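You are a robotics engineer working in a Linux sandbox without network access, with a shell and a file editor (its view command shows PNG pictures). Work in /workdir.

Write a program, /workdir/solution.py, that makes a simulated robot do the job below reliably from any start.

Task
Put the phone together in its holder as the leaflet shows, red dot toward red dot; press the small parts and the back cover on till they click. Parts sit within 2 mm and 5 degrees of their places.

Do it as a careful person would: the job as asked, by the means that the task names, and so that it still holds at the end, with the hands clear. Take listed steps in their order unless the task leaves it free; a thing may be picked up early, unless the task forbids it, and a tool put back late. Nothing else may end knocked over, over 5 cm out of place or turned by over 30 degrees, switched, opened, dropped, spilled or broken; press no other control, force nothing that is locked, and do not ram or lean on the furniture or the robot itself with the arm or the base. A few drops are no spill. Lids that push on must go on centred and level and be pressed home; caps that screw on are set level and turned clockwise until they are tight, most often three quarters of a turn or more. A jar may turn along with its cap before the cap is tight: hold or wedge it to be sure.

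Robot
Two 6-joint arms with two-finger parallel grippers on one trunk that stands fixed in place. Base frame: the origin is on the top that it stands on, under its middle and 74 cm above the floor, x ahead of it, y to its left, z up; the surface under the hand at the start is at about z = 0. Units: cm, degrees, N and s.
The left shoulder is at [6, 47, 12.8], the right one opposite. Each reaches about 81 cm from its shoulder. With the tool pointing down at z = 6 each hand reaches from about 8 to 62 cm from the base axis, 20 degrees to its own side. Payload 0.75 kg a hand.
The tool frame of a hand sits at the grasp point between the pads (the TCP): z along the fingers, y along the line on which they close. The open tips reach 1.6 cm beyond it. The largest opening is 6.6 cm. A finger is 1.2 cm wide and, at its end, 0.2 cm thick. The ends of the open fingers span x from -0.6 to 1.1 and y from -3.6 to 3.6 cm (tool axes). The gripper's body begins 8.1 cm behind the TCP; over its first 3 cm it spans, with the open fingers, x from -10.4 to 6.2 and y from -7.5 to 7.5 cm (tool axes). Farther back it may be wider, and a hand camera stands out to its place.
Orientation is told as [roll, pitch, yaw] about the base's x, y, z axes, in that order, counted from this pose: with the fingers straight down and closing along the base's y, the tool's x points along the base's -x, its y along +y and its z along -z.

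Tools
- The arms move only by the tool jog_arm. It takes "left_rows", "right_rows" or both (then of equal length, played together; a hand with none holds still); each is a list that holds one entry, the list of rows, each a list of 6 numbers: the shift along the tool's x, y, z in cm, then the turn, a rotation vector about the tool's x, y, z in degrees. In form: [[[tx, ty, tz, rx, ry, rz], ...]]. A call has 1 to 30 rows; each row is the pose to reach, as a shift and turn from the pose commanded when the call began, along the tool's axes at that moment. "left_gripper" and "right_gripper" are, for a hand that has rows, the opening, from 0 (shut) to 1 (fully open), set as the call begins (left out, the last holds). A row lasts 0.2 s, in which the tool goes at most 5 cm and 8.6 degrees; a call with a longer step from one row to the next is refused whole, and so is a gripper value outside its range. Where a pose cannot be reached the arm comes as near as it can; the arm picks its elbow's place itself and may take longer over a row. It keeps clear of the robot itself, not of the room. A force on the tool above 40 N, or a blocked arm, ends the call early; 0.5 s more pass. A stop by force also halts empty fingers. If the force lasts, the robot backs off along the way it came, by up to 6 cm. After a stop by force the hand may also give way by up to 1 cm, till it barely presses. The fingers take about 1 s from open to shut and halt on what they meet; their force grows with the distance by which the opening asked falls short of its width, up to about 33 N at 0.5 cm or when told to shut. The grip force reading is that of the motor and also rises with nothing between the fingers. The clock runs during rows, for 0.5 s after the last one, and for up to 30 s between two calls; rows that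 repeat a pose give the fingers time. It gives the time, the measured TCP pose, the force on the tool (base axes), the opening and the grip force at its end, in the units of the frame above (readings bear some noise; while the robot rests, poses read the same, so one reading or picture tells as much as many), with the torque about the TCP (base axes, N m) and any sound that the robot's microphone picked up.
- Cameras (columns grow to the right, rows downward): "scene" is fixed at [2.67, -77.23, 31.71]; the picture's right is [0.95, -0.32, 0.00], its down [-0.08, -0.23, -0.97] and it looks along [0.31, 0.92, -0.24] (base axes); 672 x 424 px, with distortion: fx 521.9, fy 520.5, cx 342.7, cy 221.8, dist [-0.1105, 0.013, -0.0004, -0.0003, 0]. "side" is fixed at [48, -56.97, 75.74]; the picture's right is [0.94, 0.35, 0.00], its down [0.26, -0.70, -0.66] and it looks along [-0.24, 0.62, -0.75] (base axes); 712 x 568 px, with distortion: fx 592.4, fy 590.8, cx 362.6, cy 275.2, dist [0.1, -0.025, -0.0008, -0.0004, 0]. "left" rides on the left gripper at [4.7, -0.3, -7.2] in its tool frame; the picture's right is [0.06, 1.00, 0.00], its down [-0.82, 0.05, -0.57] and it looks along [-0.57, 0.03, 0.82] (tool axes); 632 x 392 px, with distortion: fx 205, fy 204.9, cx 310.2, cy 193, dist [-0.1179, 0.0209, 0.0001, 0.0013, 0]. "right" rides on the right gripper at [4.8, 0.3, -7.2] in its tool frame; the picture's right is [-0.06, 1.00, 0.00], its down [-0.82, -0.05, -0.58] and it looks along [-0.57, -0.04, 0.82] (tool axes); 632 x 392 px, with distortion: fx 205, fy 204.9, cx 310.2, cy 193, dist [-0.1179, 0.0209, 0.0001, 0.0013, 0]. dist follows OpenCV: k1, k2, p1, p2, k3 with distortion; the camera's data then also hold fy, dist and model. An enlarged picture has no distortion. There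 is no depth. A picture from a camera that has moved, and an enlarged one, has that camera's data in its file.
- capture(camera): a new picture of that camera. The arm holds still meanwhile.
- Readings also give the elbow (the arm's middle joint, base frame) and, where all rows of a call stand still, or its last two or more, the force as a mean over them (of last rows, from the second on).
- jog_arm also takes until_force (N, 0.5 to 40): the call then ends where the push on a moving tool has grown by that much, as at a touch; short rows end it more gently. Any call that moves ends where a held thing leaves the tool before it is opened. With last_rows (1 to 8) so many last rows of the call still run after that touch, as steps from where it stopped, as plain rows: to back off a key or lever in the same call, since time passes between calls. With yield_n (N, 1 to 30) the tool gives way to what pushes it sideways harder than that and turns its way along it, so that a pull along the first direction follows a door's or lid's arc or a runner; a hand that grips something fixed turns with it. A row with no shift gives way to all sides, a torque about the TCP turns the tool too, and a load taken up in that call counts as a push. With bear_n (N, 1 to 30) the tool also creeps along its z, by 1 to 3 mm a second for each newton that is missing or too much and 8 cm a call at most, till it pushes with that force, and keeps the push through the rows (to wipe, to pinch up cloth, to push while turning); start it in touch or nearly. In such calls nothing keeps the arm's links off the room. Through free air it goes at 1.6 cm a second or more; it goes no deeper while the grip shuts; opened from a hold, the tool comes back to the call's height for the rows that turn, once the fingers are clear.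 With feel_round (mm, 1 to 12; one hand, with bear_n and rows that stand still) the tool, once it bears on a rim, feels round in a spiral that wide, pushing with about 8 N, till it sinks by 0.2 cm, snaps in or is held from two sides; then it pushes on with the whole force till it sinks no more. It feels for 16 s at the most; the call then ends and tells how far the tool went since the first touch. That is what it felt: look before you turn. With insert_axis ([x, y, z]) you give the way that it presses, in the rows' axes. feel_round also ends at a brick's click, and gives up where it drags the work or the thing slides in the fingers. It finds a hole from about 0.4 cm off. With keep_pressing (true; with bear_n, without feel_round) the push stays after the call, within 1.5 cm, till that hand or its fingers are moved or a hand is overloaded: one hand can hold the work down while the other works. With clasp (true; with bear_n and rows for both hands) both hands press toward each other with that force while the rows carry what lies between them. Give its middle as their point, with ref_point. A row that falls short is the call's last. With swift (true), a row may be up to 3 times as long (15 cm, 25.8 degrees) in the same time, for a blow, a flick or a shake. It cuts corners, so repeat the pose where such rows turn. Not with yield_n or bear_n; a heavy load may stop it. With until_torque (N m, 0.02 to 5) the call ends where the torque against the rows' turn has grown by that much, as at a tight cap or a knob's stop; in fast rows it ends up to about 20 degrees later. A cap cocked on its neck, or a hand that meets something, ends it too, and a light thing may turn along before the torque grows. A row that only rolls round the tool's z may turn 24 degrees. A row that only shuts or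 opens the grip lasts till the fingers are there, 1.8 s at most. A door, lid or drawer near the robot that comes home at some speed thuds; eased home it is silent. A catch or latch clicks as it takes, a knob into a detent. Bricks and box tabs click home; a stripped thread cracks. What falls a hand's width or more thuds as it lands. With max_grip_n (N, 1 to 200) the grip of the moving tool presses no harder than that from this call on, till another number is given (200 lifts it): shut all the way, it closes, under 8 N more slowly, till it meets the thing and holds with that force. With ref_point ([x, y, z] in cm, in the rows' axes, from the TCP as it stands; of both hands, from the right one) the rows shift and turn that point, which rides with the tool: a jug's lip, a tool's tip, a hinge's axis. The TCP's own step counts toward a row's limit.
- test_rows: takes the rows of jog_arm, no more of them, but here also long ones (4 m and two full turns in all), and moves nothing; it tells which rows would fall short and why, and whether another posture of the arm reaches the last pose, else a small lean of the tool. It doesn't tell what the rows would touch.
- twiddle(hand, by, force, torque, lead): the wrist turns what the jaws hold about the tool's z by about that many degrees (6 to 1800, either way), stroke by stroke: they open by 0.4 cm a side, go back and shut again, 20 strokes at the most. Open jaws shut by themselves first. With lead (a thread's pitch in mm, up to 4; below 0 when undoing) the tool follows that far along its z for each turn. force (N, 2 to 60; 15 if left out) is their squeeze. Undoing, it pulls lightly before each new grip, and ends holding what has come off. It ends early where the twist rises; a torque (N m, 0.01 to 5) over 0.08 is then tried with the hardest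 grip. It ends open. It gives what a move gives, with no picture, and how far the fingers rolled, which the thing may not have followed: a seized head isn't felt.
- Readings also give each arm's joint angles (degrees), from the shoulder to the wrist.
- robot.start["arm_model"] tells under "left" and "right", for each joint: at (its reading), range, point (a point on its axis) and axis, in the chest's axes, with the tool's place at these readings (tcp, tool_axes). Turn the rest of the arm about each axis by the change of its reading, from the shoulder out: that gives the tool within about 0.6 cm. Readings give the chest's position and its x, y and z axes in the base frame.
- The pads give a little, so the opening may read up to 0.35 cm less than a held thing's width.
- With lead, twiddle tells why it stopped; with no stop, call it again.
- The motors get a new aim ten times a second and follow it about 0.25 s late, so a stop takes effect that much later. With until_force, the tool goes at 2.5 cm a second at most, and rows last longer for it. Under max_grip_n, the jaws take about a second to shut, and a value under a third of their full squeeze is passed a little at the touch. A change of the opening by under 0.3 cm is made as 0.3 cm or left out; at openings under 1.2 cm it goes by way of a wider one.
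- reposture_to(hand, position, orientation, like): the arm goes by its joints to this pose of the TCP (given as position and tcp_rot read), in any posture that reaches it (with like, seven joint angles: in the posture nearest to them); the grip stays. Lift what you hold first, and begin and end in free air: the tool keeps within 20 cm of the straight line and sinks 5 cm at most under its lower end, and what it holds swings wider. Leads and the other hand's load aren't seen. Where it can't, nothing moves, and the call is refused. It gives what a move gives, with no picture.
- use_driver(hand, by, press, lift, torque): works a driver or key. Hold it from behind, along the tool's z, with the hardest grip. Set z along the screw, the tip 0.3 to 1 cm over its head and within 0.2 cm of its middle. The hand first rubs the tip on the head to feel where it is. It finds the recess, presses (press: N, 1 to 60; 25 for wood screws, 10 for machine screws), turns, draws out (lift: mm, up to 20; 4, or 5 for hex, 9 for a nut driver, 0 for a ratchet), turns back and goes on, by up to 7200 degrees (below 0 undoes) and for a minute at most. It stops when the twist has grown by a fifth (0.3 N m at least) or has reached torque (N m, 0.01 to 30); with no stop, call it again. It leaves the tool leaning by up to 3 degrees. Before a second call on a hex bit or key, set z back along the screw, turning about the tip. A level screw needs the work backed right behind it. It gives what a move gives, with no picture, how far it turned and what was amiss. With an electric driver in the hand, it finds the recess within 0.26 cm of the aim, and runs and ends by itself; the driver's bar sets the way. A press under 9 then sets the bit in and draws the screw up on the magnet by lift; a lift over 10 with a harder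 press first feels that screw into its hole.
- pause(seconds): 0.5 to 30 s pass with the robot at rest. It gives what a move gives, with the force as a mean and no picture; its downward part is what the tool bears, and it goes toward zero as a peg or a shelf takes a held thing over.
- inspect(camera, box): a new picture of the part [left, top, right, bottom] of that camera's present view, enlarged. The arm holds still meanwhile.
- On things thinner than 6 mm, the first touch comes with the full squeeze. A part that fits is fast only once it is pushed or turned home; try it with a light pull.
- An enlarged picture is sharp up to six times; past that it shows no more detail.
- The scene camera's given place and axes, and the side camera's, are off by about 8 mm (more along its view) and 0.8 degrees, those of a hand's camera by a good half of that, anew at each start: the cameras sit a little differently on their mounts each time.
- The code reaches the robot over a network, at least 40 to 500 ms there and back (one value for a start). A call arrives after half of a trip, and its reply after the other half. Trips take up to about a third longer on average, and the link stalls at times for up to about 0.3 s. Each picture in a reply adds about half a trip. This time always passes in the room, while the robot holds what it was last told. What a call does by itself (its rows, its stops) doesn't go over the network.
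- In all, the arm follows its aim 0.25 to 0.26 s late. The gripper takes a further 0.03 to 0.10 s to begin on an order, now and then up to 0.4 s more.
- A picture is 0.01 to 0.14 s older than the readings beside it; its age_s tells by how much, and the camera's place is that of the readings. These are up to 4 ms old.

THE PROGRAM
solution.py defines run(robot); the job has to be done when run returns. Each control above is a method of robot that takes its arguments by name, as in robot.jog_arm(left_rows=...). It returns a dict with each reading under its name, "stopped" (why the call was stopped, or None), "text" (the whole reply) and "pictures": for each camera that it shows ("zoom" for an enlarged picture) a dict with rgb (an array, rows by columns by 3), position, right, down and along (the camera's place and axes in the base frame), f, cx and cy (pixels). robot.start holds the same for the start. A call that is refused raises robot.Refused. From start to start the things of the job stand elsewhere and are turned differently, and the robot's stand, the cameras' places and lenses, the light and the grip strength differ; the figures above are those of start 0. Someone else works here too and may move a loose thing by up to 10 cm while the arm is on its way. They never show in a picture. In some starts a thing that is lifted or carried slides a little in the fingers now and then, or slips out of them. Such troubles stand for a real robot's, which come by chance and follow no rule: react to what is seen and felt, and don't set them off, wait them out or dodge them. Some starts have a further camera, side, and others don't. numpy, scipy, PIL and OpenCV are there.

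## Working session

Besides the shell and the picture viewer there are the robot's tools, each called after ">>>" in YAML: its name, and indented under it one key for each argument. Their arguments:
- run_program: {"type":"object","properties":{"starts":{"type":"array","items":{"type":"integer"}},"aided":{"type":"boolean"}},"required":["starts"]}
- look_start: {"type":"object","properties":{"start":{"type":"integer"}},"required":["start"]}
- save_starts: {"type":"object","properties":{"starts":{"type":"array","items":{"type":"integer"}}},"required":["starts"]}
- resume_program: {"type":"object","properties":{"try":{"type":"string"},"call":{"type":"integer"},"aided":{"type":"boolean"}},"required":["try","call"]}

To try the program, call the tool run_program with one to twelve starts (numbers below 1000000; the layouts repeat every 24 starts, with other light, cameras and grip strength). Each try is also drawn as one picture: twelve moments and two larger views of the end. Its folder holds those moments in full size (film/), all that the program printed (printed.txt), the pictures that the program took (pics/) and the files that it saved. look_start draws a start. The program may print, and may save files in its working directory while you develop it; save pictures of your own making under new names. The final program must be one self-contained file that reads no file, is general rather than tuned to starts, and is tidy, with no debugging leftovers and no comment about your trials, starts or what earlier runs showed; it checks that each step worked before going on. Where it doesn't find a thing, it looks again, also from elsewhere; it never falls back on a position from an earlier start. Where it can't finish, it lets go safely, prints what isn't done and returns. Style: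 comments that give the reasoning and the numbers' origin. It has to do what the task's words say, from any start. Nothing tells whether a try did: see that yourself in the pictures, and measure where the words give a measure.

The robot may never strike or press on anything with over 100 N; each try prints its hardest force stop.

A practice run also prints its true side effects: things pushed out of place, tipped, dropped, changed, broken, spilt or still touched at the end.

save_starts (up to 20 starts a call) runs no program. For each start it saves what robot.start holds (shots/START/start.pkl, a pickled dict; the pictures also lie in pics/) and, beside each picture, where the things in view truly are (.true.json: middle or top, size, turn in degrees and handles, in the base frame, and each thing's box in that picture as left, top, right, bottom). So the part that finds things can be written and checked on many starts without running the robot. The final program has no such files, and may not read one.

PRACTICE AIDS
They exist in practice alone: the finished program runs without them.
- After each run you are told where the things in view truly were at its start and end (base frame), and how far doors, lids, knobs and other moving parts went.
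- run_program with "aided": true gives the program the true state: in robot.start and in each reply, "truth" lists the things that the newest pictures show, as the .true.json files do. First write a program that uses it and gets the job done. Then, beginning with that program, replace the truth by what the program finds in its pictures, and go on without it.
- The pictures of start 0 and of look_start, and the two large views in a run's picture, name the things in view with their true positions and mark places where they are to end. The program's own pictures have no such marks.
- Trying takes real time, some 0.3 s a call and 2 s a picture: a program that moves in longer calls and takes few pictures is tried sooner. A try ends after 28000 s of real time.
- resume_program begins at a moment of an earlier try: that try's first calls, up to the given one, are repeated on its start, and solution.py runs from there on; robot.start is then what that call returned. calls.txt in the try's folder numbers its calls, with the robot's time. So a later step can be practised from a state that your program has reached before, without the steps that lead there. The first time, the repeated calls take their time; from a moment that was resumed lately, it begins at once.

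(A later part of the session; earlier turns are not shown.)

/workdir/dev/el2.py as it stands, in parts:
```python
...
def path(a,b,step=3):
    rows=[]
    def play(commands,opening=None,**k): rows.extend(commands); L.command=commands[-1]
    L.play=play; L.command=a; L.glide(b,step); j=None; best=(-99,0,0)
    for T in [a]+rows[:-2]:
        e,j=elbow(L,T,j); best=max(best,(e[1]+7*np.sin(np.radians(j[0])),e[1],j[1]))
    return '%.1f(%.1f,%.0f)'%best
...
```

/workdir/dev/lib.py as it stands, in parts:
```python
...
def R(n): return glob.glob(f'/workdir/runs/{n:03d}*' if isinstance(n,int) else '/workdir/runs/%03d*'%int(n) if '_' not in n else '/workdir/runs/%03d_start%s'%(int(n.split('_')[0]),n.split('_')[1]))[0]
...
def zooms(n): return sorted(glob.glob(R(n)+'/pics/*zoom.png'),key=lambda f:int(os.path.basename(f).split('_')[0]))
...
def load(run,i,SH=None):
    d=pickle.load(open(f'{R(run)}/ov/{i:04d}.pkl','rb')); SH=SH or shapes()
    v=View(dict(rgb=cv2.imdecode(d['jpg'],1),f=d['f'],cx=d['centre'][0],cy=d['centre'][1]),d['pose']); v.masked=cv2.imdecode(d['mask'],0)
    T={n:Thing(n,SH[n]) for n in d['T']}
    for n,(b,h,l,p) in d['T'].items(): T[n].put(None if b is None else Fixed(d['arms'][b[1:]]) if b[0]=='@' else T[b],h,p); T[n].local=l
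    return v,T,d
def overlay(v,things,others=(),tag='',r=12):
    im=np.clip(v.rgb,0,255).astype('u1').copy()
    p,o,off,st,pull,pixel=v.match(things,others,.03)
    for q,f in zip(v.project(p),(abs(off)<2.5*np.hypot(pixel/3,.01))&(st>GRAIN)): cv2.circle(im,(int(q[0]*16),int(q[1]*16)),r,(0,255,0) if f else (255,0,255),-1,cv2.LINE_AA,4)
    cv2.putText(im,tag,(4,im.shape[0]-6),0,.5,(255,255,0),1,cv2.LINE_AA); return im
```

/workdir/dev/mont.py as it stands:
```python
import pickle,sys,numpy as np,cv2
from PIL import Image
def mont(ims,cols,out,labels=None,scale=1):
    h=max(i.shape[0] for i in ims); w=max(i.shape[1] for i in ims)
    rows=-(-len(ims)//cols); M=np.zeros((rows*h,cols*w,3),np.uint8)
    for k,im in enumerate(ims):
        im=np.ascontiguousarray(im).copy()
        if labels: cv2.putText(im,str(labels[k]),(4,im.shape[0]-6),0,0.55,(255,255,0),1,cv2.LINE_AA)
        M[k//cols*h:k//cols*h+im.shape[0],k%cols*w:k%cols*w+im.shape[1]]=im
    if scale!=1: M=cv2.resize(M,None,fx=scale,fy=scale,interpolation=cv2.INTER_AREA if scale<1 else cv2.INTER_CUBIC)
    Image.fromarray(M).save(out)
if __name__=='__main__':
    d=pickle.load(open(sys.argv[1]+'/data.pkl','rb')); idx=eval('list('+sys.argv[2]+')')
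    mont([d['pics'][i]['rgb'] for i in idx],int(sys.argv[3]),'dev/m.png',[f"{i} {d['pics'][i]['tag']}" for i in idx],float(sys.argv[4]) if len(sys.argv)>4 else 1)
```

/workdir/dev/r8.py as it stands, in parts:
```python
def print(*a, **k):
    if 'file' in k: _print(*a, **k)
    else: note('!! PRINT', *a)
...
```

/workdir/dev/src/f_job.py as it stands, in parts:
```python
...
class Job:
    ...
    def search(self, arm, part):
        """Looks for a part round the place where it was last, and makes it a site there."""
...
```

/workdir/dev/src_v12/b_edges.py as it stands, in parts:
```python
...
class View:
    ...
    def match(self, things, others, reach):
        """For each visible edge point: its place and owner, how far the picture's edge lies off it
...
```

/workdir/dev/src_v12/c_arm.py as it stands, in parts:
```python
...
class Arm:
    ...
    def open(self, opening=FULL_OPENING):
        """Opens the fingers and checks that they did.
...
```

```bash
cd /workdir/dev; for f in $(grep -l -E "left the tool|slipped out" ../runs/*/log.txt); do case $f in *111_*) continue;; esac; awk -v f=$f '/checkpoint/{c=$0} /REPLY.*left the tool|PRINT.*slipped out/{print f, $1,$2, c}' $f | cut -c1-150; done; ls ../runs | wc -l; ls -d ../runs/*/log.txt | wc -l; df -h /workdir | tail -1
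```

```text
../runs/052_start0/log.txt [545 916s] [513 847s] == checkpoint 513 pick shield cpu 6
../runs/057_start0/log.txt [946 1571s] [944 1565s] == checkpoint 944 place connector strip cpu 2
../runs/058_start0/log.txt [972 1605s] [941 1561s] == checkpoint 941 place connector strip cpu 1
../runs/059_start0/log.txt [955 1594s] [946 1582s] == checkpoint 946 place connector strip cpu 1
../runs/063_start0/log.txt [1157 1854s] [1155 1848s] == checkpoint 1155 place back cover cpu 3
../runs/064_start0/log.txt [1118 1816s] [1117 1814s] == checkpoint 1117 place back cover cpu 1
../runs/078_start0/log.txt [242 385s] [240 380s] == checkpoint 240 in hand cpu 1
../runs/080_start0/log.txt [280 464s] 
../runs/081_start0/log.txt [852 1443s] 
../runs/082_start2/log.txt [79 108s] 
../runs/082_start2/log.txt [129 195s] 
../runs/082_start3/log.txt [58 83s] 
../runs/082_start3/log.txt [104 157s] 
../runs/082_start4/log.txt [150 241s] 
../runs/098_start0/log.txt [742 1056s] [740 1050s] == checkpoint 740 place connector strip cpu 12
../runs/098_start0/log.txt [795 1144s] [763 1087s] == checkpoint 763 pick connector strip cpu 14
../runs/098_start10/log.txt [838 1065s] [787 1007s] == checkpoint 787 place connector strip cpu 11
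../runs/098_start10/log.txt [880 1136s] [845 1073s] == checkpoint 845 pick connector strip cpu 13
../runs/098_start2/log.txt [64 84s] [62 79s] == checkpoint 62 place frame cpu 2
../runs/098_start2/log.txt [69 88s] [65 85s] == checkpoint 65 place frame cpu 2
../runs/098_start3/log.txt [78 106s] [76 103s] == checkpoint 76 place frame cpu 2
../runs/098_start3/log.txt [83 112s] [79 108s] == checkpoint 79 place frame cpu 2
../runs/099_start12/log.txt [184 205s] [148 150s] == checkpoint 148 pick frame cpu 2
../runs/099_start12/log.txt [1246 1265s] [1225 1243s] == checkpoint 1225 pick main board cpu 20
../runs/099_start2/log.txt [672 806s] [633 746s] == checkpoint 633 pick frame cpu 10
../runs/099_start4/log.txt [1106 1388s] [1069 1328s] == checkpoint 1069 pick frame cpu 16
../runs/099_start8/log.txt [746 1156s] [700 1064s] == checkpoint 700 pick frame cpu 11
../runs/104_start33/log.txt [791 930s] [789 927s] == checkpoint 789 place battery cpu 10
../runs/105_start58/log.txt [813 1232s] [811 1226s] == checkpoint 811 place connector strip cpu 11
../runs/105_start61/log.txt [763 1111s] [762 1108s] == checkpoint 762 place connector strip cpu 12
../runs/105_start62/log.txt [74 98s] [73 96s] == checkpoint 73 place frame cpu 2
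../runs/105_start66/log.txt [821 1265s] [819 1260s] == checkpoint 819 place battery cpu 12
../runs/110_start67/log.txt [70 94s] [26 36s] == checkpoint 26 pick frame cpu 1
199
153
/dev/vda        252G   12G   70G  14% /
```

```bash
cd /workdir/dev; cat ov.py | head -40; for s in 0 1 2 3 4 5 6 7; do echo == $s; grep -E "FORCED|PRINT|GAVE" ../runs/111_start$s/log.txt | sed -e 's/!! PRINT Trying again, since//' -e 's/^\[\([0-9]*\) [0-9]*s\]/\1/' | grep -v "forced drop" | awk '{k=$0; sub(/^[0-9]+ +/,"",k); if(k==p){n++} else {if(n)printf " x%d",n+1; n=0; printf "\n%s",$0}; p=k} END{if(n)printf " x%d",n+1; print ""}' | cut -c1-130; done | grep -v '^$'
```

```text
import sys
from lib import *
from mont import mont
ims=[]
for i in eval('list(['+sys.argv[2]+'])'):
    v,T,d=load(sys.argv[1],abs(i)); ims.append(overlay(v,[T[n] for n in d['things']],[T[n] for n in d['others']],f"{i} c{d['calls']} {d['tag']}") if i>=0 else v.rgb.astype('u1'))
mont(ims,int(sys.argv[3]) if len(sys.argv)>3 else 2,'/workdir/dev/m.png',None,float(sys.argv[4]) if len(sys.argv)>4 else 1)
== 0
235 FORCED DROP charging board 0.70 [29.48  9.33  6.4 ]
280  the charging board was not caught squarely.
288  the right arm cannot reach [29. 15.  3.].
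334  the charging board was not caught squarely.
342  the right arm cannot reach [29. 15.  3.].
397  the charging board was not caught squarely.
405  the right arm cannot reach [29. 15.  3.].
449  the charging board was not caught squarely.
449 GAVE UP charging board
== 1
151 FORCED DROP main board 0.41 [26.43 16.2   6.61]
190  the left arm was stopped: stopped in row 5 (left hand): the held thing left the tool; the commanded pose is now the measured 
548 FORCED DROP large camera 0.16 [28.86 21.71  6.17]
676 FORCED DROP small camera 0.17 [31.13 17.21  6.29]
717  the small camera was not found. x7
964 GAVE UP small camera
993 FORCED DROP shield 0.27 [ 35.8  -24.81   6.55]
1139 FORCED DROP vibration motor 0.43 [36.14 -9.88  6.28]
1152  the right hand lost sight of the vibration motor.
1180  the vibration motor was not caught squarely. x2
1349 FORCED DROP loudspeaker 0.52 [31.38 -7.09  5.86]
1374  the loudspeaker was not caught squarely.
1393  the loudspeaker is not where it was. x6
1496 GAVE UP loudspeaker
1531 FORCED DROP battery 0.74 [28.62 -6.84  6.47]
1578  the battery is not where it was.
1674  the connector strip was not caught squarely.
1706 FORCED DROP connector strip 0.77 [30.44 -5.6   6.5 ]
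1744  the right arm was stopped: stopped in row 5 (right hand): the held thing left the tool; the commanded pose is now the measur
1849  the right arm was stopped: stopped (right hand): the held thing left the tool; the commanded pose is now the measured one.
1894  the connector strip was not found. x3
1982 GAVE UP connector strip
2028 FORCED DROP back cover 0.11 [ 29.62 -18.     6.59]
== 2
419 FORCED DROP large camera 0.40 [33.03 11.54  6.58]
533 FORCED DROP small camera 0.12 [32.37 13.77  6.24]
569  the left arm was stopped: stopped in row 8 (left hand): the held thing left the tool; the commanded pose is now the measured 
604  the small camera was not found. x6
779 GAVE UP small camera
808 FORCED DROP shield 0.80 [27.68 -4.4   6.53]
840  the shield was not found. x7
1039 GAVE UP shield
1070 FORCED DROP vibration motor 0.62 [31.43 -0.02  6.25]
1223 FORCED DROP loudspeaker 0.61 [28.02  0.44  6.35]
1370 FORCED DROP battery 0.72 [26.22 -2.49  6.47]
1469  the connector strip was not caught squarely.
1499 FORCED DROP connector strip 0.54 [27.31 -8.45  6.66]
1543  the connector strip was not found.
1585  the right arm was stopped: stopped (right hand): the force on the tool passed its limit at 40 N (the readings are from after
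1596  the right hand does not see the connector strip. x3
1630  the right arm was stopped: stopped (right hand): the force on the tool passed its limit at 40 N (the readings are from after
1630 GAVE UP connector strip
1684 FORCED DROP back cover 0.70 [27.88 -0.26  6.75]
1977  the back cover does not go into its place.
2003  the right hand does not see the back cover.
2291  the back cover does not go into its place.
2322  the right hand does not see the back cover.
2597  the back cover does not go into its place.
2622  the right hand does not see the back cover.
2663  the back cover was not found.
2663 GAVE UP back cover
== 3
95 FORCED DROP frame 0.43 [27.98 10.1   6.14]
478 FORCED DROP large camera 0.78 [30.82 -1.94  6.17]
515  the left arm cannot reach [ 51. -12.   6.].
521  the left arm cannot reach [ 56. -11.   6.].
527  the left arm cannot reach [ 60. -12.   6.].
533  the left arm cannot reach [ 58. -12.   6.].
539  the left arm cannot reach [ 59. -12.   6.].
545  the left arm cannot reach [ 58. -12.   6.].
551  the left arm cannot reach [ 59. -12.   6.].
551 GAVE UP large camera
584 FORCED DROP small camera 0.71 [31.41 -2.21  6.25]
768 FORCED DROP shield 0.58 [ 31.44 -17.36   6.48]
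808  the shield was not caught squarely.
817  reposture_to was refused: it found no way there; nothing moved.
846  the shield was not found. x5
963 GAVE UP shield
991 FORCED DROP vibration motor 0.73 [32.27 -2.86  6.38]
1004  the right hand lost sight of the vibration motor.
1044  the vibration motor was not found. x6
1238 GAVE UP vibration motor
1267 FORCED DROP loudspeaker 0.19 [ 34.53 -18.36   6.39]
1395 FORCED DROP battery 0.23 [ 27.67 -27.46   6.65]
1485 FORCED DROP connector strip 0.13 [ 34.05 -29.57   6.75]
1520  the right arm was stopped: stopped in row 4 (right hand): the held thing left the tool; the commanded pose is now the measur
1587  the connector strip was not caught squarely. x3
1738  the right hand does not see the connector strip.
1785  the connector strip is not where it was.
1829  the connector strip was not caught squarely.
1829 GAVE UP connector strip
1886 FORCED DROP back cover 0.66 [28.29 -7.71  6.5 ]
== 4
226 FORCED DROP charging board 0.36 [32.62 -8.21  6.86]
270  the charging board was not found. x7
534 GAVE UP charging board
== 5
91 FORCED DROP frame 0.61 [23.51  9.82  6.57]
377 FORCED DROP large camera 0.77 [26.66  3.35  6.35]
524 FORCED DROP small camera 0.41 [29.3   8.8   6.32]
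563  the left hand does not see the small camera.
698  the left hand lost sight of the small camera. x2
841  the left arm cannot reach [50. -6.  6.].
851  the left hand does not see the small camera.
864  the left hand lost sight of the small camera. x2
1000 GAVE UP small camera
1029 FORCED DROP shield 0.65 [22.22 -8.32  6.59]
1160 FORCED DROP vibration motor 0.84 [24.86  7.25  6.34]
1194  the vibration motor was not caught squarely.
1386 FORCED DROP loudspeaker 0.54 [21.42 -0.45  6.42]
1408  the right hand does not see the loudspeaker.
1438  the loudspeaker was not found. x6
1588 GAVE UP loudspeaker
1618 FORCED DROP battery 0.75 [21.12 -1.45  6.42]
1707 FORCED DROP connector strip 0.51 [21.16 -8.96  6.62]
1905 FORCED DROP back cover 0.38 [17.98 -6.23  6.69]
== 6
77 FORCED DROP frame 0.76 [28.81  7.97  6.64]
537 FORCED DROP large camera 0.35 [33.64 15.24  6.38]
690 FORCED DROP small camera 0.25 [33.16 13.31  6.31]
826 FORCED DROP shield 0.60 [30.55 -8.99  6.65]
953 FORCED DROP vibration motor 0.33 [31.53 -7.32  6.11]
1087 FORCED DROP loudspeaker 0.60 [27.81 -0.19  6.07]
1105  the loudspeaker is not where it was.
1213  the loudspeaker is not seen in its place.
1256  the loudspeaker was not caught squarely.
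1536  the loudspeaker does not go into its place.
1708  the loudspeaker was not caught squarely.
1712  the right fingers do not open.
2014 FORCED DROP battery 0.69 [28.94 -5.56  6.44]
2122 FORCED DROP connector strip 0.38 [ 31.16 -14.54   6.43]
2164  the connector strip was not caught squarely. x5
2500  the connector strip does not go into its place.
2536  the right arm was stopped: stopped in row 4 (right hand): the held thing left the tool; the commanded pose is now the measur
2536 GAVE UP connector strip
2583 FORCED DROP back cover 0.61 [26.73 -4.89  6.48]
2858  the back cover does not go into its place.
2898  the back cover was not found. x6
3092 GAVE UP back cover
== 7
179 FORCED DROP main board 0.26 [29.51 19.44  6.58]
222  the left hand lost sight of the main board.
478 FORCED DROP large camera 0.43 [29.69  9.34  6.14]
580 FORCED DROP small camera 0.13 [27.89 12.89  6.03]
702 FORCED DROP shield 0.36 [ 34.58 -19.14   6.67]
743  the right hand does not see the shield. x2
772  the right fingers do not open. x5
788 GAVE UP shield
818 FORCED DROP vibration motor 0.28 [ 36.37 -10.58   6.27]
859  the vibration motor was not found. x6
1117  the vibration motor is not where it was.
1117 GAVE UP vibration motor
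1135  the loudspeaker was not caught squarely. x8
1276 GAVE UP loudspeaker
1308 FORCED DROP battery 0.25 [ 28.01 -23.02   6.53]
1414 FORCED DROP connector strip 0.44 [ 32.05 -14.64   6.53]
1471  the connector strip was not caught squarely.
1508  the right hand lost sight of the connector strip.
1553  the connector strip was not found. x2
1635  the right hand does not see the connector strip. x3
1655 GAVE UP connector strip
1702 FORCED DROP back cover 0.54 [27.97 -7.63  6.59]
```

```bash
cd /workdir/dev; cat > seg.py <<'E'
import sys,re
# seg.py run from to : short log lines between call numbers
for l in open(f'/workdir/runs/{sys.argv[1].replace("_","_start")}/log.txt'):
    m=re.match(r'\[(\d+) \d+s\]\s+(.*)',l)
    if m and int(sys.argv[2])<=int(m[1])<=int(sys.argv[3]) and 'trace' not in l:
        t=m[2]
        if len(sys.argv)>4 and not re.search(sys.argv[4],t): continue
        t=re.sub(r'shift \[.*?\] turn \[.*?\]','',t); t=re.sub(r'\s+',' ',t)
        print(m[1],t[:150])
E
for a in "3 1485 1600" "6 2122 2230" "7 1414 1520"; do set -- $a; echo == $1; python3 seg.py 111_$1 $2 $3; done
```

```text
== 3
1485 grip () {} 0.0 0.1
1485 FORCED DROP connector strip 0.13 [ 34.05 -29.57 6.75]
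1485 !! PRINT Trying again, since forced drop.
1486 == checkpoint 1486 search connector strip cpu 112
1487 grip () {} 6.61 0.1
1491 measure connector strip in hand 673 share 1.00 off [-0.05 0.02 -0.43 -0.14 0.41 1.49] local [ 35.07 -33.37 0.97]
1491 measure connector strip in hand 674 share 1.00 off [ 0.05 -0.02 -0.43 0.14 -0.41 1.49] local [ 35.07 -33.37 0.97]
1491 == checkpoint 1491 pick connector strip cpu 113
1495 locate right connector strip True 675 share 1.00 
1498 look right connector strip 676 share 1.00 z 2.33
1501 settle True 3 calls [0.1 0.15] {} z 1.50 miss [-0.03 -0.07 -0.02] [0.1 0.2 0.1] F [-1.3, -1.1, 0.6]
1503 look right connector strip 677 share 1.00 z 1.51
1505 settle True 2 calls [0.1 0.08] {} z 1.15 miss [0.05 0.08 0.05] [ 0. -0.1 0.1] F [1.8, 0.7, -0.9]
1512 settle True 7 calls [0.1 0.06] {'lane': 0.12} z 0.72 miss [0.09 0.04 0.04] [ 0.1 0.1 -0.1] F [0.7, 0.2, 0.8]
1513 grip (7,) {} 0.95 8.3
1515 look right connector strip 678 share 1.00 z 0.71
1518 measure connector strip in hand 679 share 0.99 off [-0. -0. -0.01 0.01 0.35 0.03] local [-0.07 -0.01 -0.25]
1518 == checkpoint 1518 place connector strip cpu 113
1520 REPLY jog_arm stopped in row 4 (right hand): the held thing left the tool; the commanded pose is now the measured one ['stopped in row 4 (right hand):
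1520 !! PRINT Trying again, since the right arm was stopped: stopped in row 4 (right hand): the held thing left the tool; the commanded pose is now the mea
1521 == checkpoint 1521 search connector strip cpu 113
1522 grip () {} 6.55 0.0
1526 measure connector strip in hand 680 share 0.82 off [-0.06 0.17 0.44 -0.02 -0.05 -2.05] local [ 32.76 -30.5 0.64]
1526 measure connector strip in hand 681 share 0.82 off [ 0.06 -0.17 0.44 0.02 0.05 -2.05] local [ 32.76 -30.5 0.64]
1526 == checkpoint 1526 pick connector strip cpu 114
1530 locate right connector strip True 682 share 0.87 
1533 look right connector strip 683 share 0.81 z 2.15
1559 settle True 26 calls [0.1 0.15] {} z 1.16 miss [ 0.08 -0.06 0.05] [-0.2 0.1 0. ] F [0.3, -1.1, 2.8]
1561 look right connector strip 684 share 0.94 z 1.22
1571 settle True 10 calls [0.1 0.08] {} z 0.81 miss [ 0.06 -0.03 -0.02] [-0.2 0.1 0.1] F [1.8, -0.3, -3.0]
1586 settle False 15 calls [0.1 0.06] {'lane': 0.12} z 0.38 miss [0.06 0. 0.33] [ 1. 0.7 -0.1] F [-1.5, -2.2, 3.3]
1587 grip (7,) {} 0.0 0.0
1587 !! PRINT Trying again, since the connector strip was not caught squarely.
1589 == checkpoint 1589 search connector strip cpu 114
1590 grip () {} 6.61 0.0
1594 measure connector strip in hand 685 share 0.91 off [-0.13 0.07 0.54 -0.04 -0.44 -1.87] local [ 33.23 -30.45 0.74]
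1594 measure connector strip in hand 686 share 0.91 off [ 0.13 -0.07 0.54 0.04 0.44 -1.87] local [ 33.23 -30.45 0.74]
1594 == checkpoint 1594 pick connector strip cpu 115
1598 locate right connector strip True 687 share 0.92 
== 6
2122 grip () {} 0.0 22.8
2122 FORCED DROP connector strip 0.38 [ 31.16 -14.54 6.43]
2122 !! PRINT Trying again, since forced drop.
2123 == checkpoint 2123 search connector strip cpu 34
2124 grip () {} 6.56 0.0
2128 measure connector strip in hand 326 share 1.00 off [ 0.01 0.02 0.29 -0.04 -0.26 -1.01] local [ 31.45 -16.68 0.49]
2128 measure connector strip in hand 327 share 1.00 off [-0.01 -0.02 0.29 0.04 0.26 -1.01] local [ 31.45 -16.68 0.49]
2128 == checkpoint 2128 pick connector strip cpu 34
2132 locate right connector strip True 328 share 1.00 
2135 look right connector strip 329 share 0.94 z 2.07
2144 settle True 9 calls [0.1 0.15] {} z 1.03 miss [ 0.02 -0.07 -0. ] [-0.1 0.2 0. ] F [-1.1, 0.1, -0.7]
2146 look right connector strip 330 share 0.94 z 1.03
2147 settle True 1 calls [0.1 0.08] {} z 0.68 miss [ 0.04 -0.01 0.05] [-0. 0.1 0.1] F [0.6, 0.3, 1.5]
2163 settle False 16 calls [0.1 0.06] {'lane': 0.12} z 0.25 miss [ 0.02 -0.02 0.35] [0.2 0.1 0.1] F [-1.3, -3.2, 7.9]
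2164 grip (7,) {} 0.61 6.0
2164 !! PRINT Trying again, since the connector strip was not caught squarely.
2166 grip (1.4100000000000001,) {} 1.41 0.1
2167 == checkpoint 2167 search connector strip cpu 35
2168 grip () {} 6.59 0.0
2172 measure connector strip in hand 331 share 1.00 off [-0.06 0.01 0.21 -0.04 -0.39 -0.92] local [ 31.86 -16.59 0.41]
2172 measure connector strip in hand 332 share 1.00 off [ 0.06 -0.01 0.21 0.04 0.39 -0.92] local [ 31.86 -16.59 0.41]
2172 == checkpoint 2172 pick connector strip cpu 35
2176 locate right connector strip True 333 share 1.00 
2179 look right connector strip 334 share 0.94 z 1.83
2182 settle True 3 calls [0.1 0.15] {} z 0.94 miss [-0.02 -0.09 0.03] [ 0.1 0.2 -0.1] F [-1.0, -1.1, 1.0]
2184 look right connector strip 335 share 0.95 z 0.98
2187 settle True 3 calls [0.1 0.08] {} z 0.59 miss [ 0.09 -0. 0.06] [-0.1 -0. 0. ] F [1.0, 0.4, -0.4]
2204 settle False 17 calls [0.1 0.06] {'lane': 0.12} z 0.16 miss [0.01 0.02 0.37] [ 0.2 0.5 -0. ] F [-1.2, -0.9, 5.6]
2205 grip (7,) {} 0.0 3.1
2205 !! PRINT Trying again, since the connector strip was not caught squarely.
2207 == checkpoint 2207 search connector strip cpu 36
2208 grip () {} 6.59 0.1
2212 measure connector strip in hand 336 share 1.00 off [-0.07 0.08 0.24 -0.1 -0.43 0.7 ] local [ 31.91 -16.62 0.44]
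2212 measure connector strip in hand 337 share 1.00 off [ 0.07 -0.08 0.24 0.1 0.43 0.7 ] local [ 31.91 -16.62 0.44]
2212 == checkpoint 2212 pick connector strip cpu 36
2216 locate right connector strip True 338 share 1.00 
2219 look right connector strip 339 share 0.94 z 1.91
2221 settle True 2 calls [0.1 0.15] {} z 0.97 miss [-0.03 -0.07 0.04] [0.1 0.2 0. ] F [-1.0, -0.5, -0.4]
2223 look right connector strip 340 share 0.94 z 1.01
2225 settle True 2 calls [0.1 0.08] {} z 0.62 miss [0.01 0.01 0.03] [-0. -0. 0.2] F [1.8, 1.1, -0.1]
== 7
1414 grip () {} 0.0 10.7
1414 FORCED DROP connector strip 0.44 [ 32.05 -14.64 6.53]
1414 !! PRINT Trying again, since forced drop.
1415 == checkpoint 1415 search connector strip cpu 74
1416 grip () {} 6.6 0.1
1420 measure connector strip in hand 599 share 0.86 off [-0.12 0.11 0.79 51.44 -1.62 1.31] local [ 31.79 -18.35 0.99]
1420 measure connector strip in hand 600 share 0.86 off [ 0.12 -0.11 0.79 -51.44 1.62 1.31] local [ 31.79 -18.35 0.99]
1420 == checkpoint 1420 pick connector strip cpu 75
1424 locate right connector strip True 601 share 0.90 
1427 look right connector strip 602 share 0.94 z 1.67
1442 settle False 15 calls [0.1 0.15] {} z 1.31 miss [0.38 0.05 0.26] [-0.5 -0.8 0.2] F [9.2, 1.7, 11.9]
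1444 look right connector strip 603 share 0.91 z 1.61
1457 settle False 13 calls [0.1 0.08] {} z 1.10 miss [0.54 0.06 0.52] [-0.5 -1.1 0.1] F [-1.4, 0.5, 4.3]
1470 settle False 13 calls [0.1 0.06] {'lane': 0.12} z 0.83 miss [ 0.06 -0.1 1.09] [ 4.3 -0.6 0.4] F [-3.2, -3.1, 12.3]
1471 grip (7,) {} 0.0 23.9
1471 !! PRINT Trying again, since the connector strip was not caught squarely.
1473 == checkpoint 1473 search connector strip cpu 75
1474 grip () {} 6.6 0.0
1478 measure connector strip in hand 604 share 0.72 off [-0.14 -0.02 0.48 -0.04 -0.14 -0.49] local [ 30.92 -18.21 0.68]
1478 measure connector strip in hand 605 share 0.72 off [ 0.14 0.02 0.48 0.04 0.14 -0.49] local [ 30.92 -18.21 0.68]
1478 == checkpoint 1478 pick connector strip cpu 76
1482 locate right connector strip True 606 share 0.57 
1485 look right connector strip 607 share 0.65 z 2.19
1506 settle False 21 calls [0.1 0.15] {} z 1.21 miss [0.19 0.06 0.22] [-0.3 -0.2 -0. ] F [1.2, -2.9, 10.0]
1508 !! PRINT Trying again, since the right hand lost sight of the connector strip.
1510 == checkpoint 1510 search connector strip cpu 77
1511 grip () {} 6.6 0.1
1515 measure connector strip in hand 608 share 0.57 off [ -0.2 0.38 -0.24 -0.21 -12.05 -5.03] local [ 30.82 -18.22 -0.04]
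1515 measure connector strip in hand 609 share 0.57 off [ 0.2 -0.38 -0.24 0.21 12.05 -5.03] local [ 30.82 -18.22 -0.04]
1516 measure connector strip in hand 610 share 0.40 off [ 0.51 -0.92 -0.6 -6.5 -0.16 -2.37] local [ 25.16 -17.44 2.1 ]
1516 measure connector strip in hand 611 share 0.40 off [-0.51 0.92 -0.6 6.5 0.16 -2.37] local [ 25.16 -17.44 2.1 ]
1517 measure connector strip in hand 612 share 0.42 off [ 0.49 -0.96 -0.53 -9.22 2.5 -1.33] local [ 24.48 -16.3 -0.33]
1517 measure connector strip in hand 613 share 0.42 off [-0.49 0.96 -0.53 9.22 -2.5 -1.33] local [ 24.48 -16.3 -0.33]
1519 measure connector strip in hand 614 share 0.26 off [ 0.13 -0.29 0.22 -0.01 -0.07 -0.19] local [ 39.1 -16.02 0.42]
1519 measure connector strip in hand 615 share 0.26 off [-0.13 0.29 0.22 0.01 0.07 -0.19] local [ 39.1 -16.02 0.42]
1520 measure connector strip in hand 616 share 0.13 off [-0.03 -0.06 -0.29 0.01 0.06 -4.06] local [ 39.39 -14.63 -0.09]
1520 measure connector strip in hand 617 share 0.13 off [ 0.03 0.06 -0.29 -0.01 -0.06 -4.06] local [ 39.39 -14.63 -0.09]
```

```bash
cd /workdir/dev; cat lib.py | head -40; cat > ovm.py <<'E'
import sys
from lib import *
from mont import mont
# ovm.py cols scale run:i,i,-i ...
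ims=[]
for a in sys.argv[3:]:
    r,l=a.split(':')
    for i in eval('['+l+']'):
        v,T,d=load(r,abs(i)); ims.append(overlay(v,[T[n] for n in d['things']],[T[n] for n in d['others']],f"{r} {i} c{d['calls']} {d['tag']}") if i>=0 else v.rgb.astype('u1'))
mont(ims,int(sys.argv[1]),'/workdir/dev/m.png',None,float(sys.argv[2]))
E
python3 ovm.py 3 0.7 111_3:-673,-680,-684 111_6:-326,-329,-330 111_7:-599,-602,-604
```

```text
import glob,pickle,json,os
exec(''.join(open(f).read() for f in sorted(glob.glob('/workdir/dev/src/*.py'))))
np.set_printoptions(legacy="1.25",precision=3,suppress=True,linewidth=200)
from PIL import Image
def R(n): return glob.glob(f'/workdir/runs/{n:03d}*' if isinstance(n,int) else '/workdir/runs/%03d*'%int(n) if '_' not in n else '/workdir/runs/%03d_start%s'%(int(n.split('_')[0]),n.split('_')[1]))[0]
def cp(n,c): return pickle.load(open(f'{R(n)}/cp_{c}.pkl','rb'))
def pic(f):
    j=json.load(open(f[:-4]+'.json')); j['rgb']=np.array(Image.open(f)); return j
def zooms(n): return sorted(glob.glob(R(n)+'/pics/*zoom.png'),key=lambda f:int(os.path.basename(f).split('_')[0]))
class Fixed:
    def __init__(s,T): s.pose=T
def shapes(): return dict(SHAPES,holder=HOLDER,**{s:board(*z) for s,z in BOARDS.items()})
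def load(run,i,SH=None):
    d=pickle.load(open(f'{R(run)}/ov/{i:04d}.pkl','rb')); SH=SH or shapes()
    v=View(dict(rgb=cv2.imdecode(d['jpg'],1),f=d['f'],cx=d['centre'][0],cy=d['centre'][1]),d['pose']); v.masked=cv2.imdecode(d['mask'],0)
    T={n:Thing(n,SH[n]) for n in d['T']}
    for n,(b,h,l,p) in d['T'].items(): T[n].put(None if b is None else Fixed(d['arms'][b[1:]]) if b[0]=='@' else T[b],h,p); T[n].local=l
    return v,T,d
def overlay(v,things,others=(),tag='',r=12):
    im=np.clip(v.rgb,0,255).astype('u1').copy()
    p,o,off,st,pull,pixel=v.match(things,others,.03)
    for q,f in zip(v.project(p),(abs(off)<2.5*np.hypot(pixel/3,.01))&(st>GRAIN)): cv2.circle(im,(int(q[0]*16),int(q[1]*16)),r,(0,255,0) if f else (255,0,255),-1,cv2.LINE_AA,4)
    cv2.putText(im,tag,(4,im.shape[0]-6),0,.5,(255,255,0),1,cv2.LINE_AA); return im
```

View /workdir/dev/m.png

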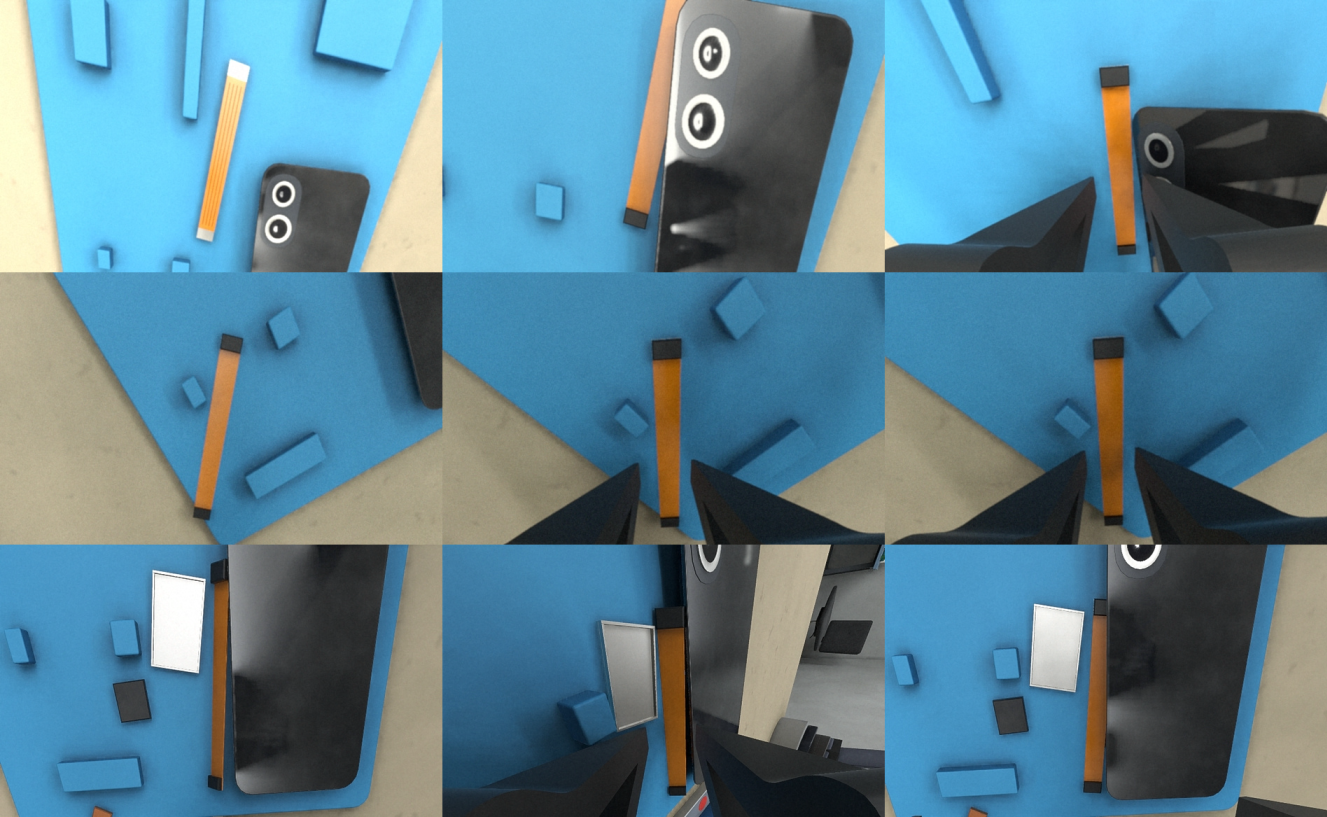

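```bash
cd /workdir/dev; ls ../runs/111_start0/pics | tail -3; ls ../runs/111_start0/pics | wc -l; for a in "0 235" "1 676" "1 1349" "2 533" "2 808" "3 478" "3 768" "3 991" "4 226" "5 524" "5 1386" "7 818"; do set -- $a; echo "== $1: $(python3 seg.py 111_$1 $2 $(($2+12)) 'FORCED|measure|checkpoint' | sed -e 's/measure .* in hand//' -e 's/off \[.*\] local//' | tr '\n' ';' | cut -c1-330)"; done
```

```text
464_zoom.png
468_zoom.json
468_zoom.png
134
== 0: 235 FORCED DROP charging board 0.70 [29.48 9.33 6.4 ];236 == checkpoint 236 search charging board cpu 5;241  45 share 0.86  [29.58 8.09 2.98];241  46 share 0.38  [29.55 8.36 1.8 ];241 == checkpoint 241 pick charging board cpu 7;
== 1: 676 FORCED DROP small camera 0.17 [31.13 17.21 6.29];677 == checkpoint 677 search small camera cpu 13;682  106 share 0.60  [30.44 17.85 -0.54];682  107 share 0.60  [30.44 17.85 -0.54];682  108 share 0.60  [30.44 17.85 -0.54];682  109 share 0.60  [30.44 17.85 -0.54];683  110 share 0.34  [31.29 24.77 2.3 ];683  111 share 0.34  [31
== 1: 1349 FORCED DROP loudspeaker 0.52 [31.38 -7.09 5.86];1350 == checkpoint 1350 search loudspeaker cpu 76;1355  854 share 0.76  [37.16 -9.83 0.75];1355  855 share 0.81  [37.07 -9.76 0.97];1355  856 share 0.76  [37.16 -9.83 0.75];1355  857 share 0.81  [37.07 -9.76 0.97];1355 == checkpoint 1355 pick loudspeaker cpu 76;
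== 2: 533 FORCED DROP small camera 0.12 [32.37 13.77 6.24];534 == checkpoint 534 search small camera cpu 9;539  96 share 1.00  [32.56 15.73 0.56];539  97 share 1.00  [32.56 15.73 0.56];539  98 share 1.00  [32.56 15.73 0.56];539  99 share 1.00  [32.56 15.73 0.56];539 == checkpoint 539 pick small camera cpu 10;
== 2: 808 FORCED DROP shield 0.80 [27.68 -4.4 6.53];809 == checkpoint 809 search shield cpu 51;814  543 share 0.41  [27.06 -6.53 0.91];814  544 share 0.41  [27.06 -6.53 0.91];815  545 share 0.43  [27.37 1.07 -0.97];815  546 share 0.43  [27.37 1.07 -0.97];816  547 share 0.42  [27.22 -0.37 3.33];816  548 share 0.42  [27.22 -0.37 3.33];8
== 3: 478 FORCED DROP large camera 0.78 [30.82 -1.94 6.17];479 == checkpoint 479 search large camera cpu 8;484  74 share 0.59  [25.75 -6.72 0.7 ];484  75 share 0.59  [25.75 -6.72 0.7 ];484  76 share 0.59  [25.75 -6.72 0.7 ];484  77 share 0.59  [25.75 -6.72 0.7 ];485  78 share 0.49  [26.26 -5.83 3.14];485  79 share 0.49  [26.26 -5.83 3
== 3: 768 FORCED DROP shield 0.58 [ 31.44 -17.36 6.48];769 == checkpoint 769 search shield cpu 23;774  217 share 1.00  [ 32.38 -18.02 0.99];774  218 share 1.00  [ 32.38 -18.02 0.99];774 == checkpoint 774 pick shield cpu 23;
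== 3: 991 FORCED DROP vibration motor 0.73 [32.27 -2.86 6.38];992 == checkpoint 992 search vibration motor cpu 68;997  352 share 0.75  [28.75 3.88 0.94];997  353 share 0.75  [28.75 3.88 0.94];997 == checkpoint 997 pick vibration motor cpu 69;
== 4: 226 FORCED DROP charging board 0.36 [32.62 -8.21 6.86];227 == checkpoint 227 search charging board cpu 6;232  48 share 0.32  [27.24 -6.28 0.32];232  49 share 0.23  [27.26 -6.42 0.39];233  50 share 0.32  [ 27.7 -10.53 -1.61];233  51 share 0.28  [ 27.67 -10.52 -1.65];234  52 share 0.33  [29.34 -5.39 3. ];234  53 share 0.27  [29.79
== 5: 524 FORCED DROP small camera 0.41 [29.3 8.8 6.32];525 == checkpoint 525 search small camera cpu 10;530  107 share 0.55  [23.05 9.21 -0.51];530  108 share 0.55  [23.05 9.21 -0.51];530  109 share 0.55  [23.05 9.21 -0.51];530  110 share 0.55  [23.05 9.21 -0.51];531  111 share 0.64  [23.46 7.95 -0.49];531  112 share 0.64  [23.46 7.9
== 5: 1386 FORCED DROP loudspeaker 0.54 [21.42 -0.45 6.42];1387 == checkpoint 1387 search loudspeaker cpu 31;1392  282 share 0.20  [24.41 -4.83 0.22];1392  283 share 0.12  [24.41 -4.82 0.28];1392  284 share 0.20  [24.41 -4.83 0.22];1392  285 share 0.12  [24.41 -4.82 0.28];1394  286 share 0.15  [28.96 -4.99 0.2 ];1394  287 share 0.17  
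== 7: 818 FORCED DROP vibration motor 0.28 [ 36.37 -10.58 6.27];819 == checkpoint 819 search vibration motor cpu 28;824  203 share 0.66  [ 38.21 -11.92 -0.49];824  204 share 0.66  [ 38.21 -11.92 -0.49];825  205 share 0.58  [29.41 -3.2 1.74];825  206 share 0.58  [29.41 -3.2 1.74];827  207 share 0.53  [ 56.77 -12.37 2.43];827  208 share
```

```bash
cd /workdir/dev; cat > wide.py <<'E'
import sys,glob,os
from lib import *
from mont import mont
ims=[]
for a in sys.argv[3:]:
    r,c=a.split(':'); f=[z for z in zooms(r) if int(os.path.basename(z).split('_')[0])>=int(c)][0]
    im=np.array(Image.open(f))[...,:3].copy(); cv2.putText(im,a,(4,im.shape[0]-6),0,.7,(255,0,0),2); ims.append(im)
mont(ims,int(sys.argv[1]),'/workdir/dev/m.png',None,float(sys.argv[2]))
E
ls ../runs/111_start0/pics | head -12 | tr '\n' ' '; python3 wide.py 3 0.75 111_0:238 111_1:679 111_1:1352 111_2:572 111_2:811 111_3:481 111_3:820 111_3:994 111_4:229 111_5:527 111_5:1389 111_7:821
```

```text
000_left.json 000_left.png 000_right.json 000_right.png 000_scene.json 000_scene.png 000_side.json 000_side.png 004_zoom.json 004_zoom.png 005_zoom.json 005_zoom.png 
```

View /workdir/dev/m.png

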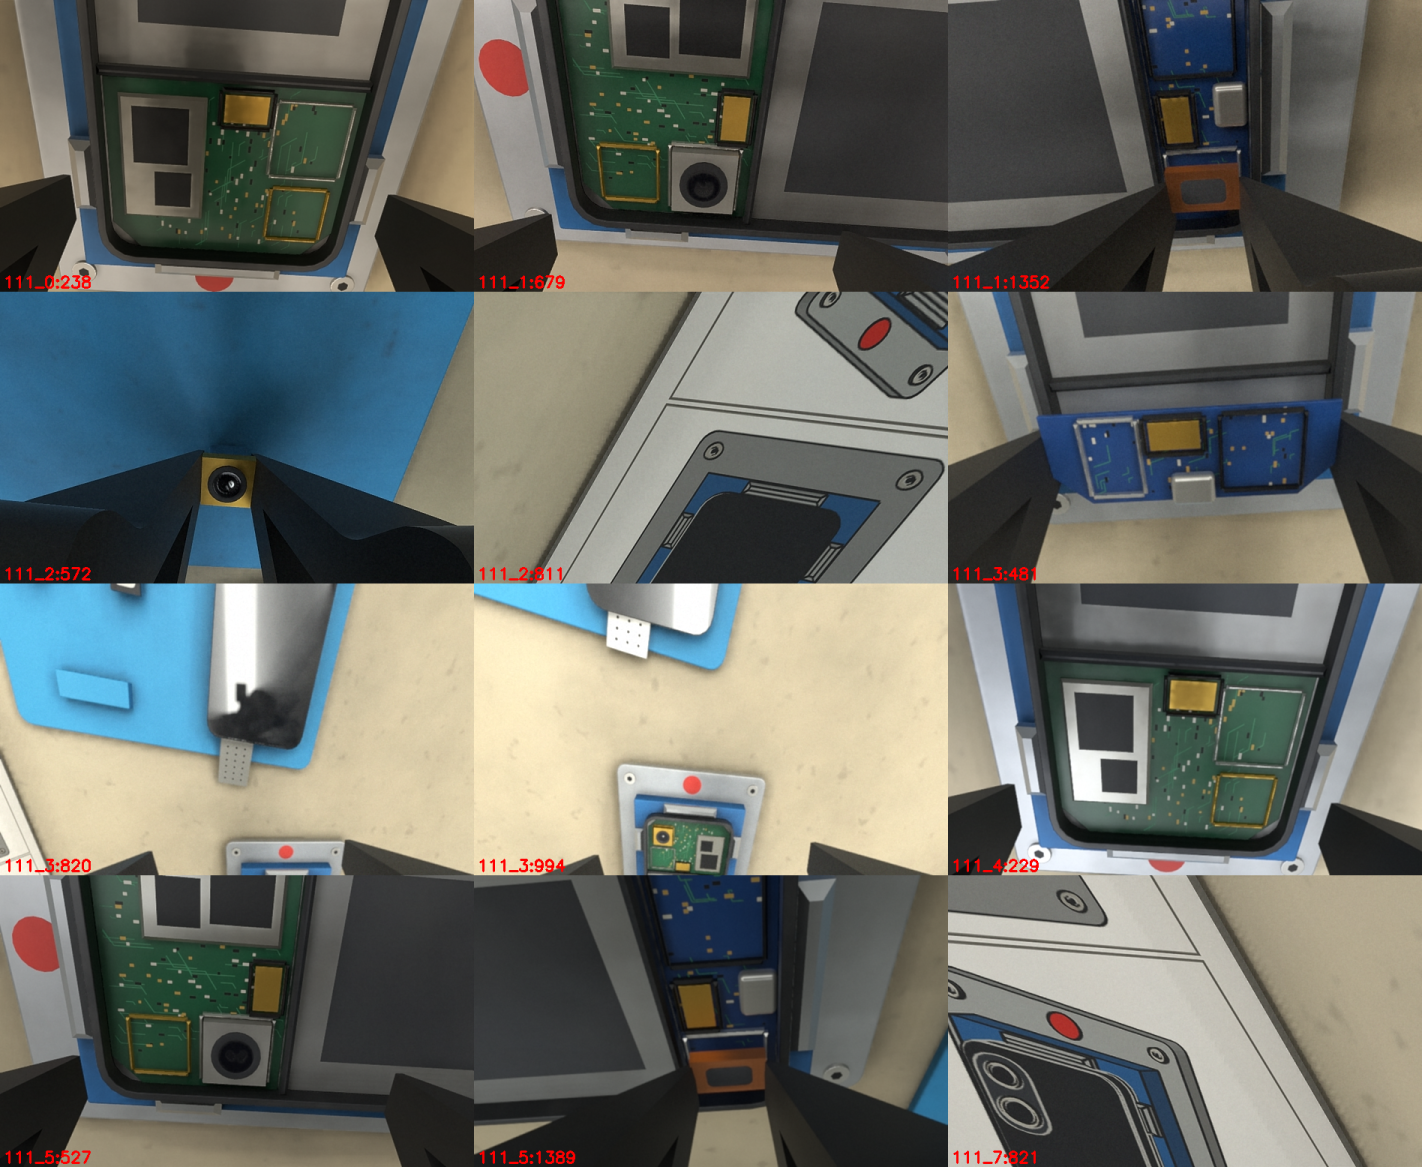

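```bash
cd /workdir/dev; sed -n 1,8p ../runs/111_start0/calls.txt | cut -c1-120; grep -c inspect ../runs/111_start0/calls.txt; ls ../runs/111_start0/pics/*zoom.png | wc -l; cat > wide.py <<'E'
import sys,glob,os,re
from lib import *
from mont import mont
ims=[]
for a in sys.argv[3:]:
    r,c=a.split(':'); calls=[int(re.match(r'\D*(\d+)',l)[1]) for l in open(R(r)+'/calls.txt') if 'inspect' in l]
    k=[i for i,n in enumerate(calls) if n>=int(c)][0]; f=zooms(r)[k]
    im=np.array(Image.open(f))[...,:3].copy(); cv2.putText(im,a,(4,im.shape[0]-6),0,.7,(255,0,0),2); ims.append(im)
mont(ims,int(sys.argv[1]),'/workdir/dev/m.png',None,float(sys.argv[2]))
E
python3 wide.py 3 0.75 111_0:238 111_1:679 111_1:1352 111_2:572 111_2:811 111_3:481 111_3:820 111_3:994 111_4:229 111_5:527 111_5:1389 111_7:821
```

```text
1 1.6 s reposture_to
2 2.9 s jog_arm
3 4.1 s pause
4 4.3 s inspect
5 4.7 s inspect
6 6.5 s jog_arm
7 8.2 s reposture_to
8 9.5 s jog_arm
63
63
```

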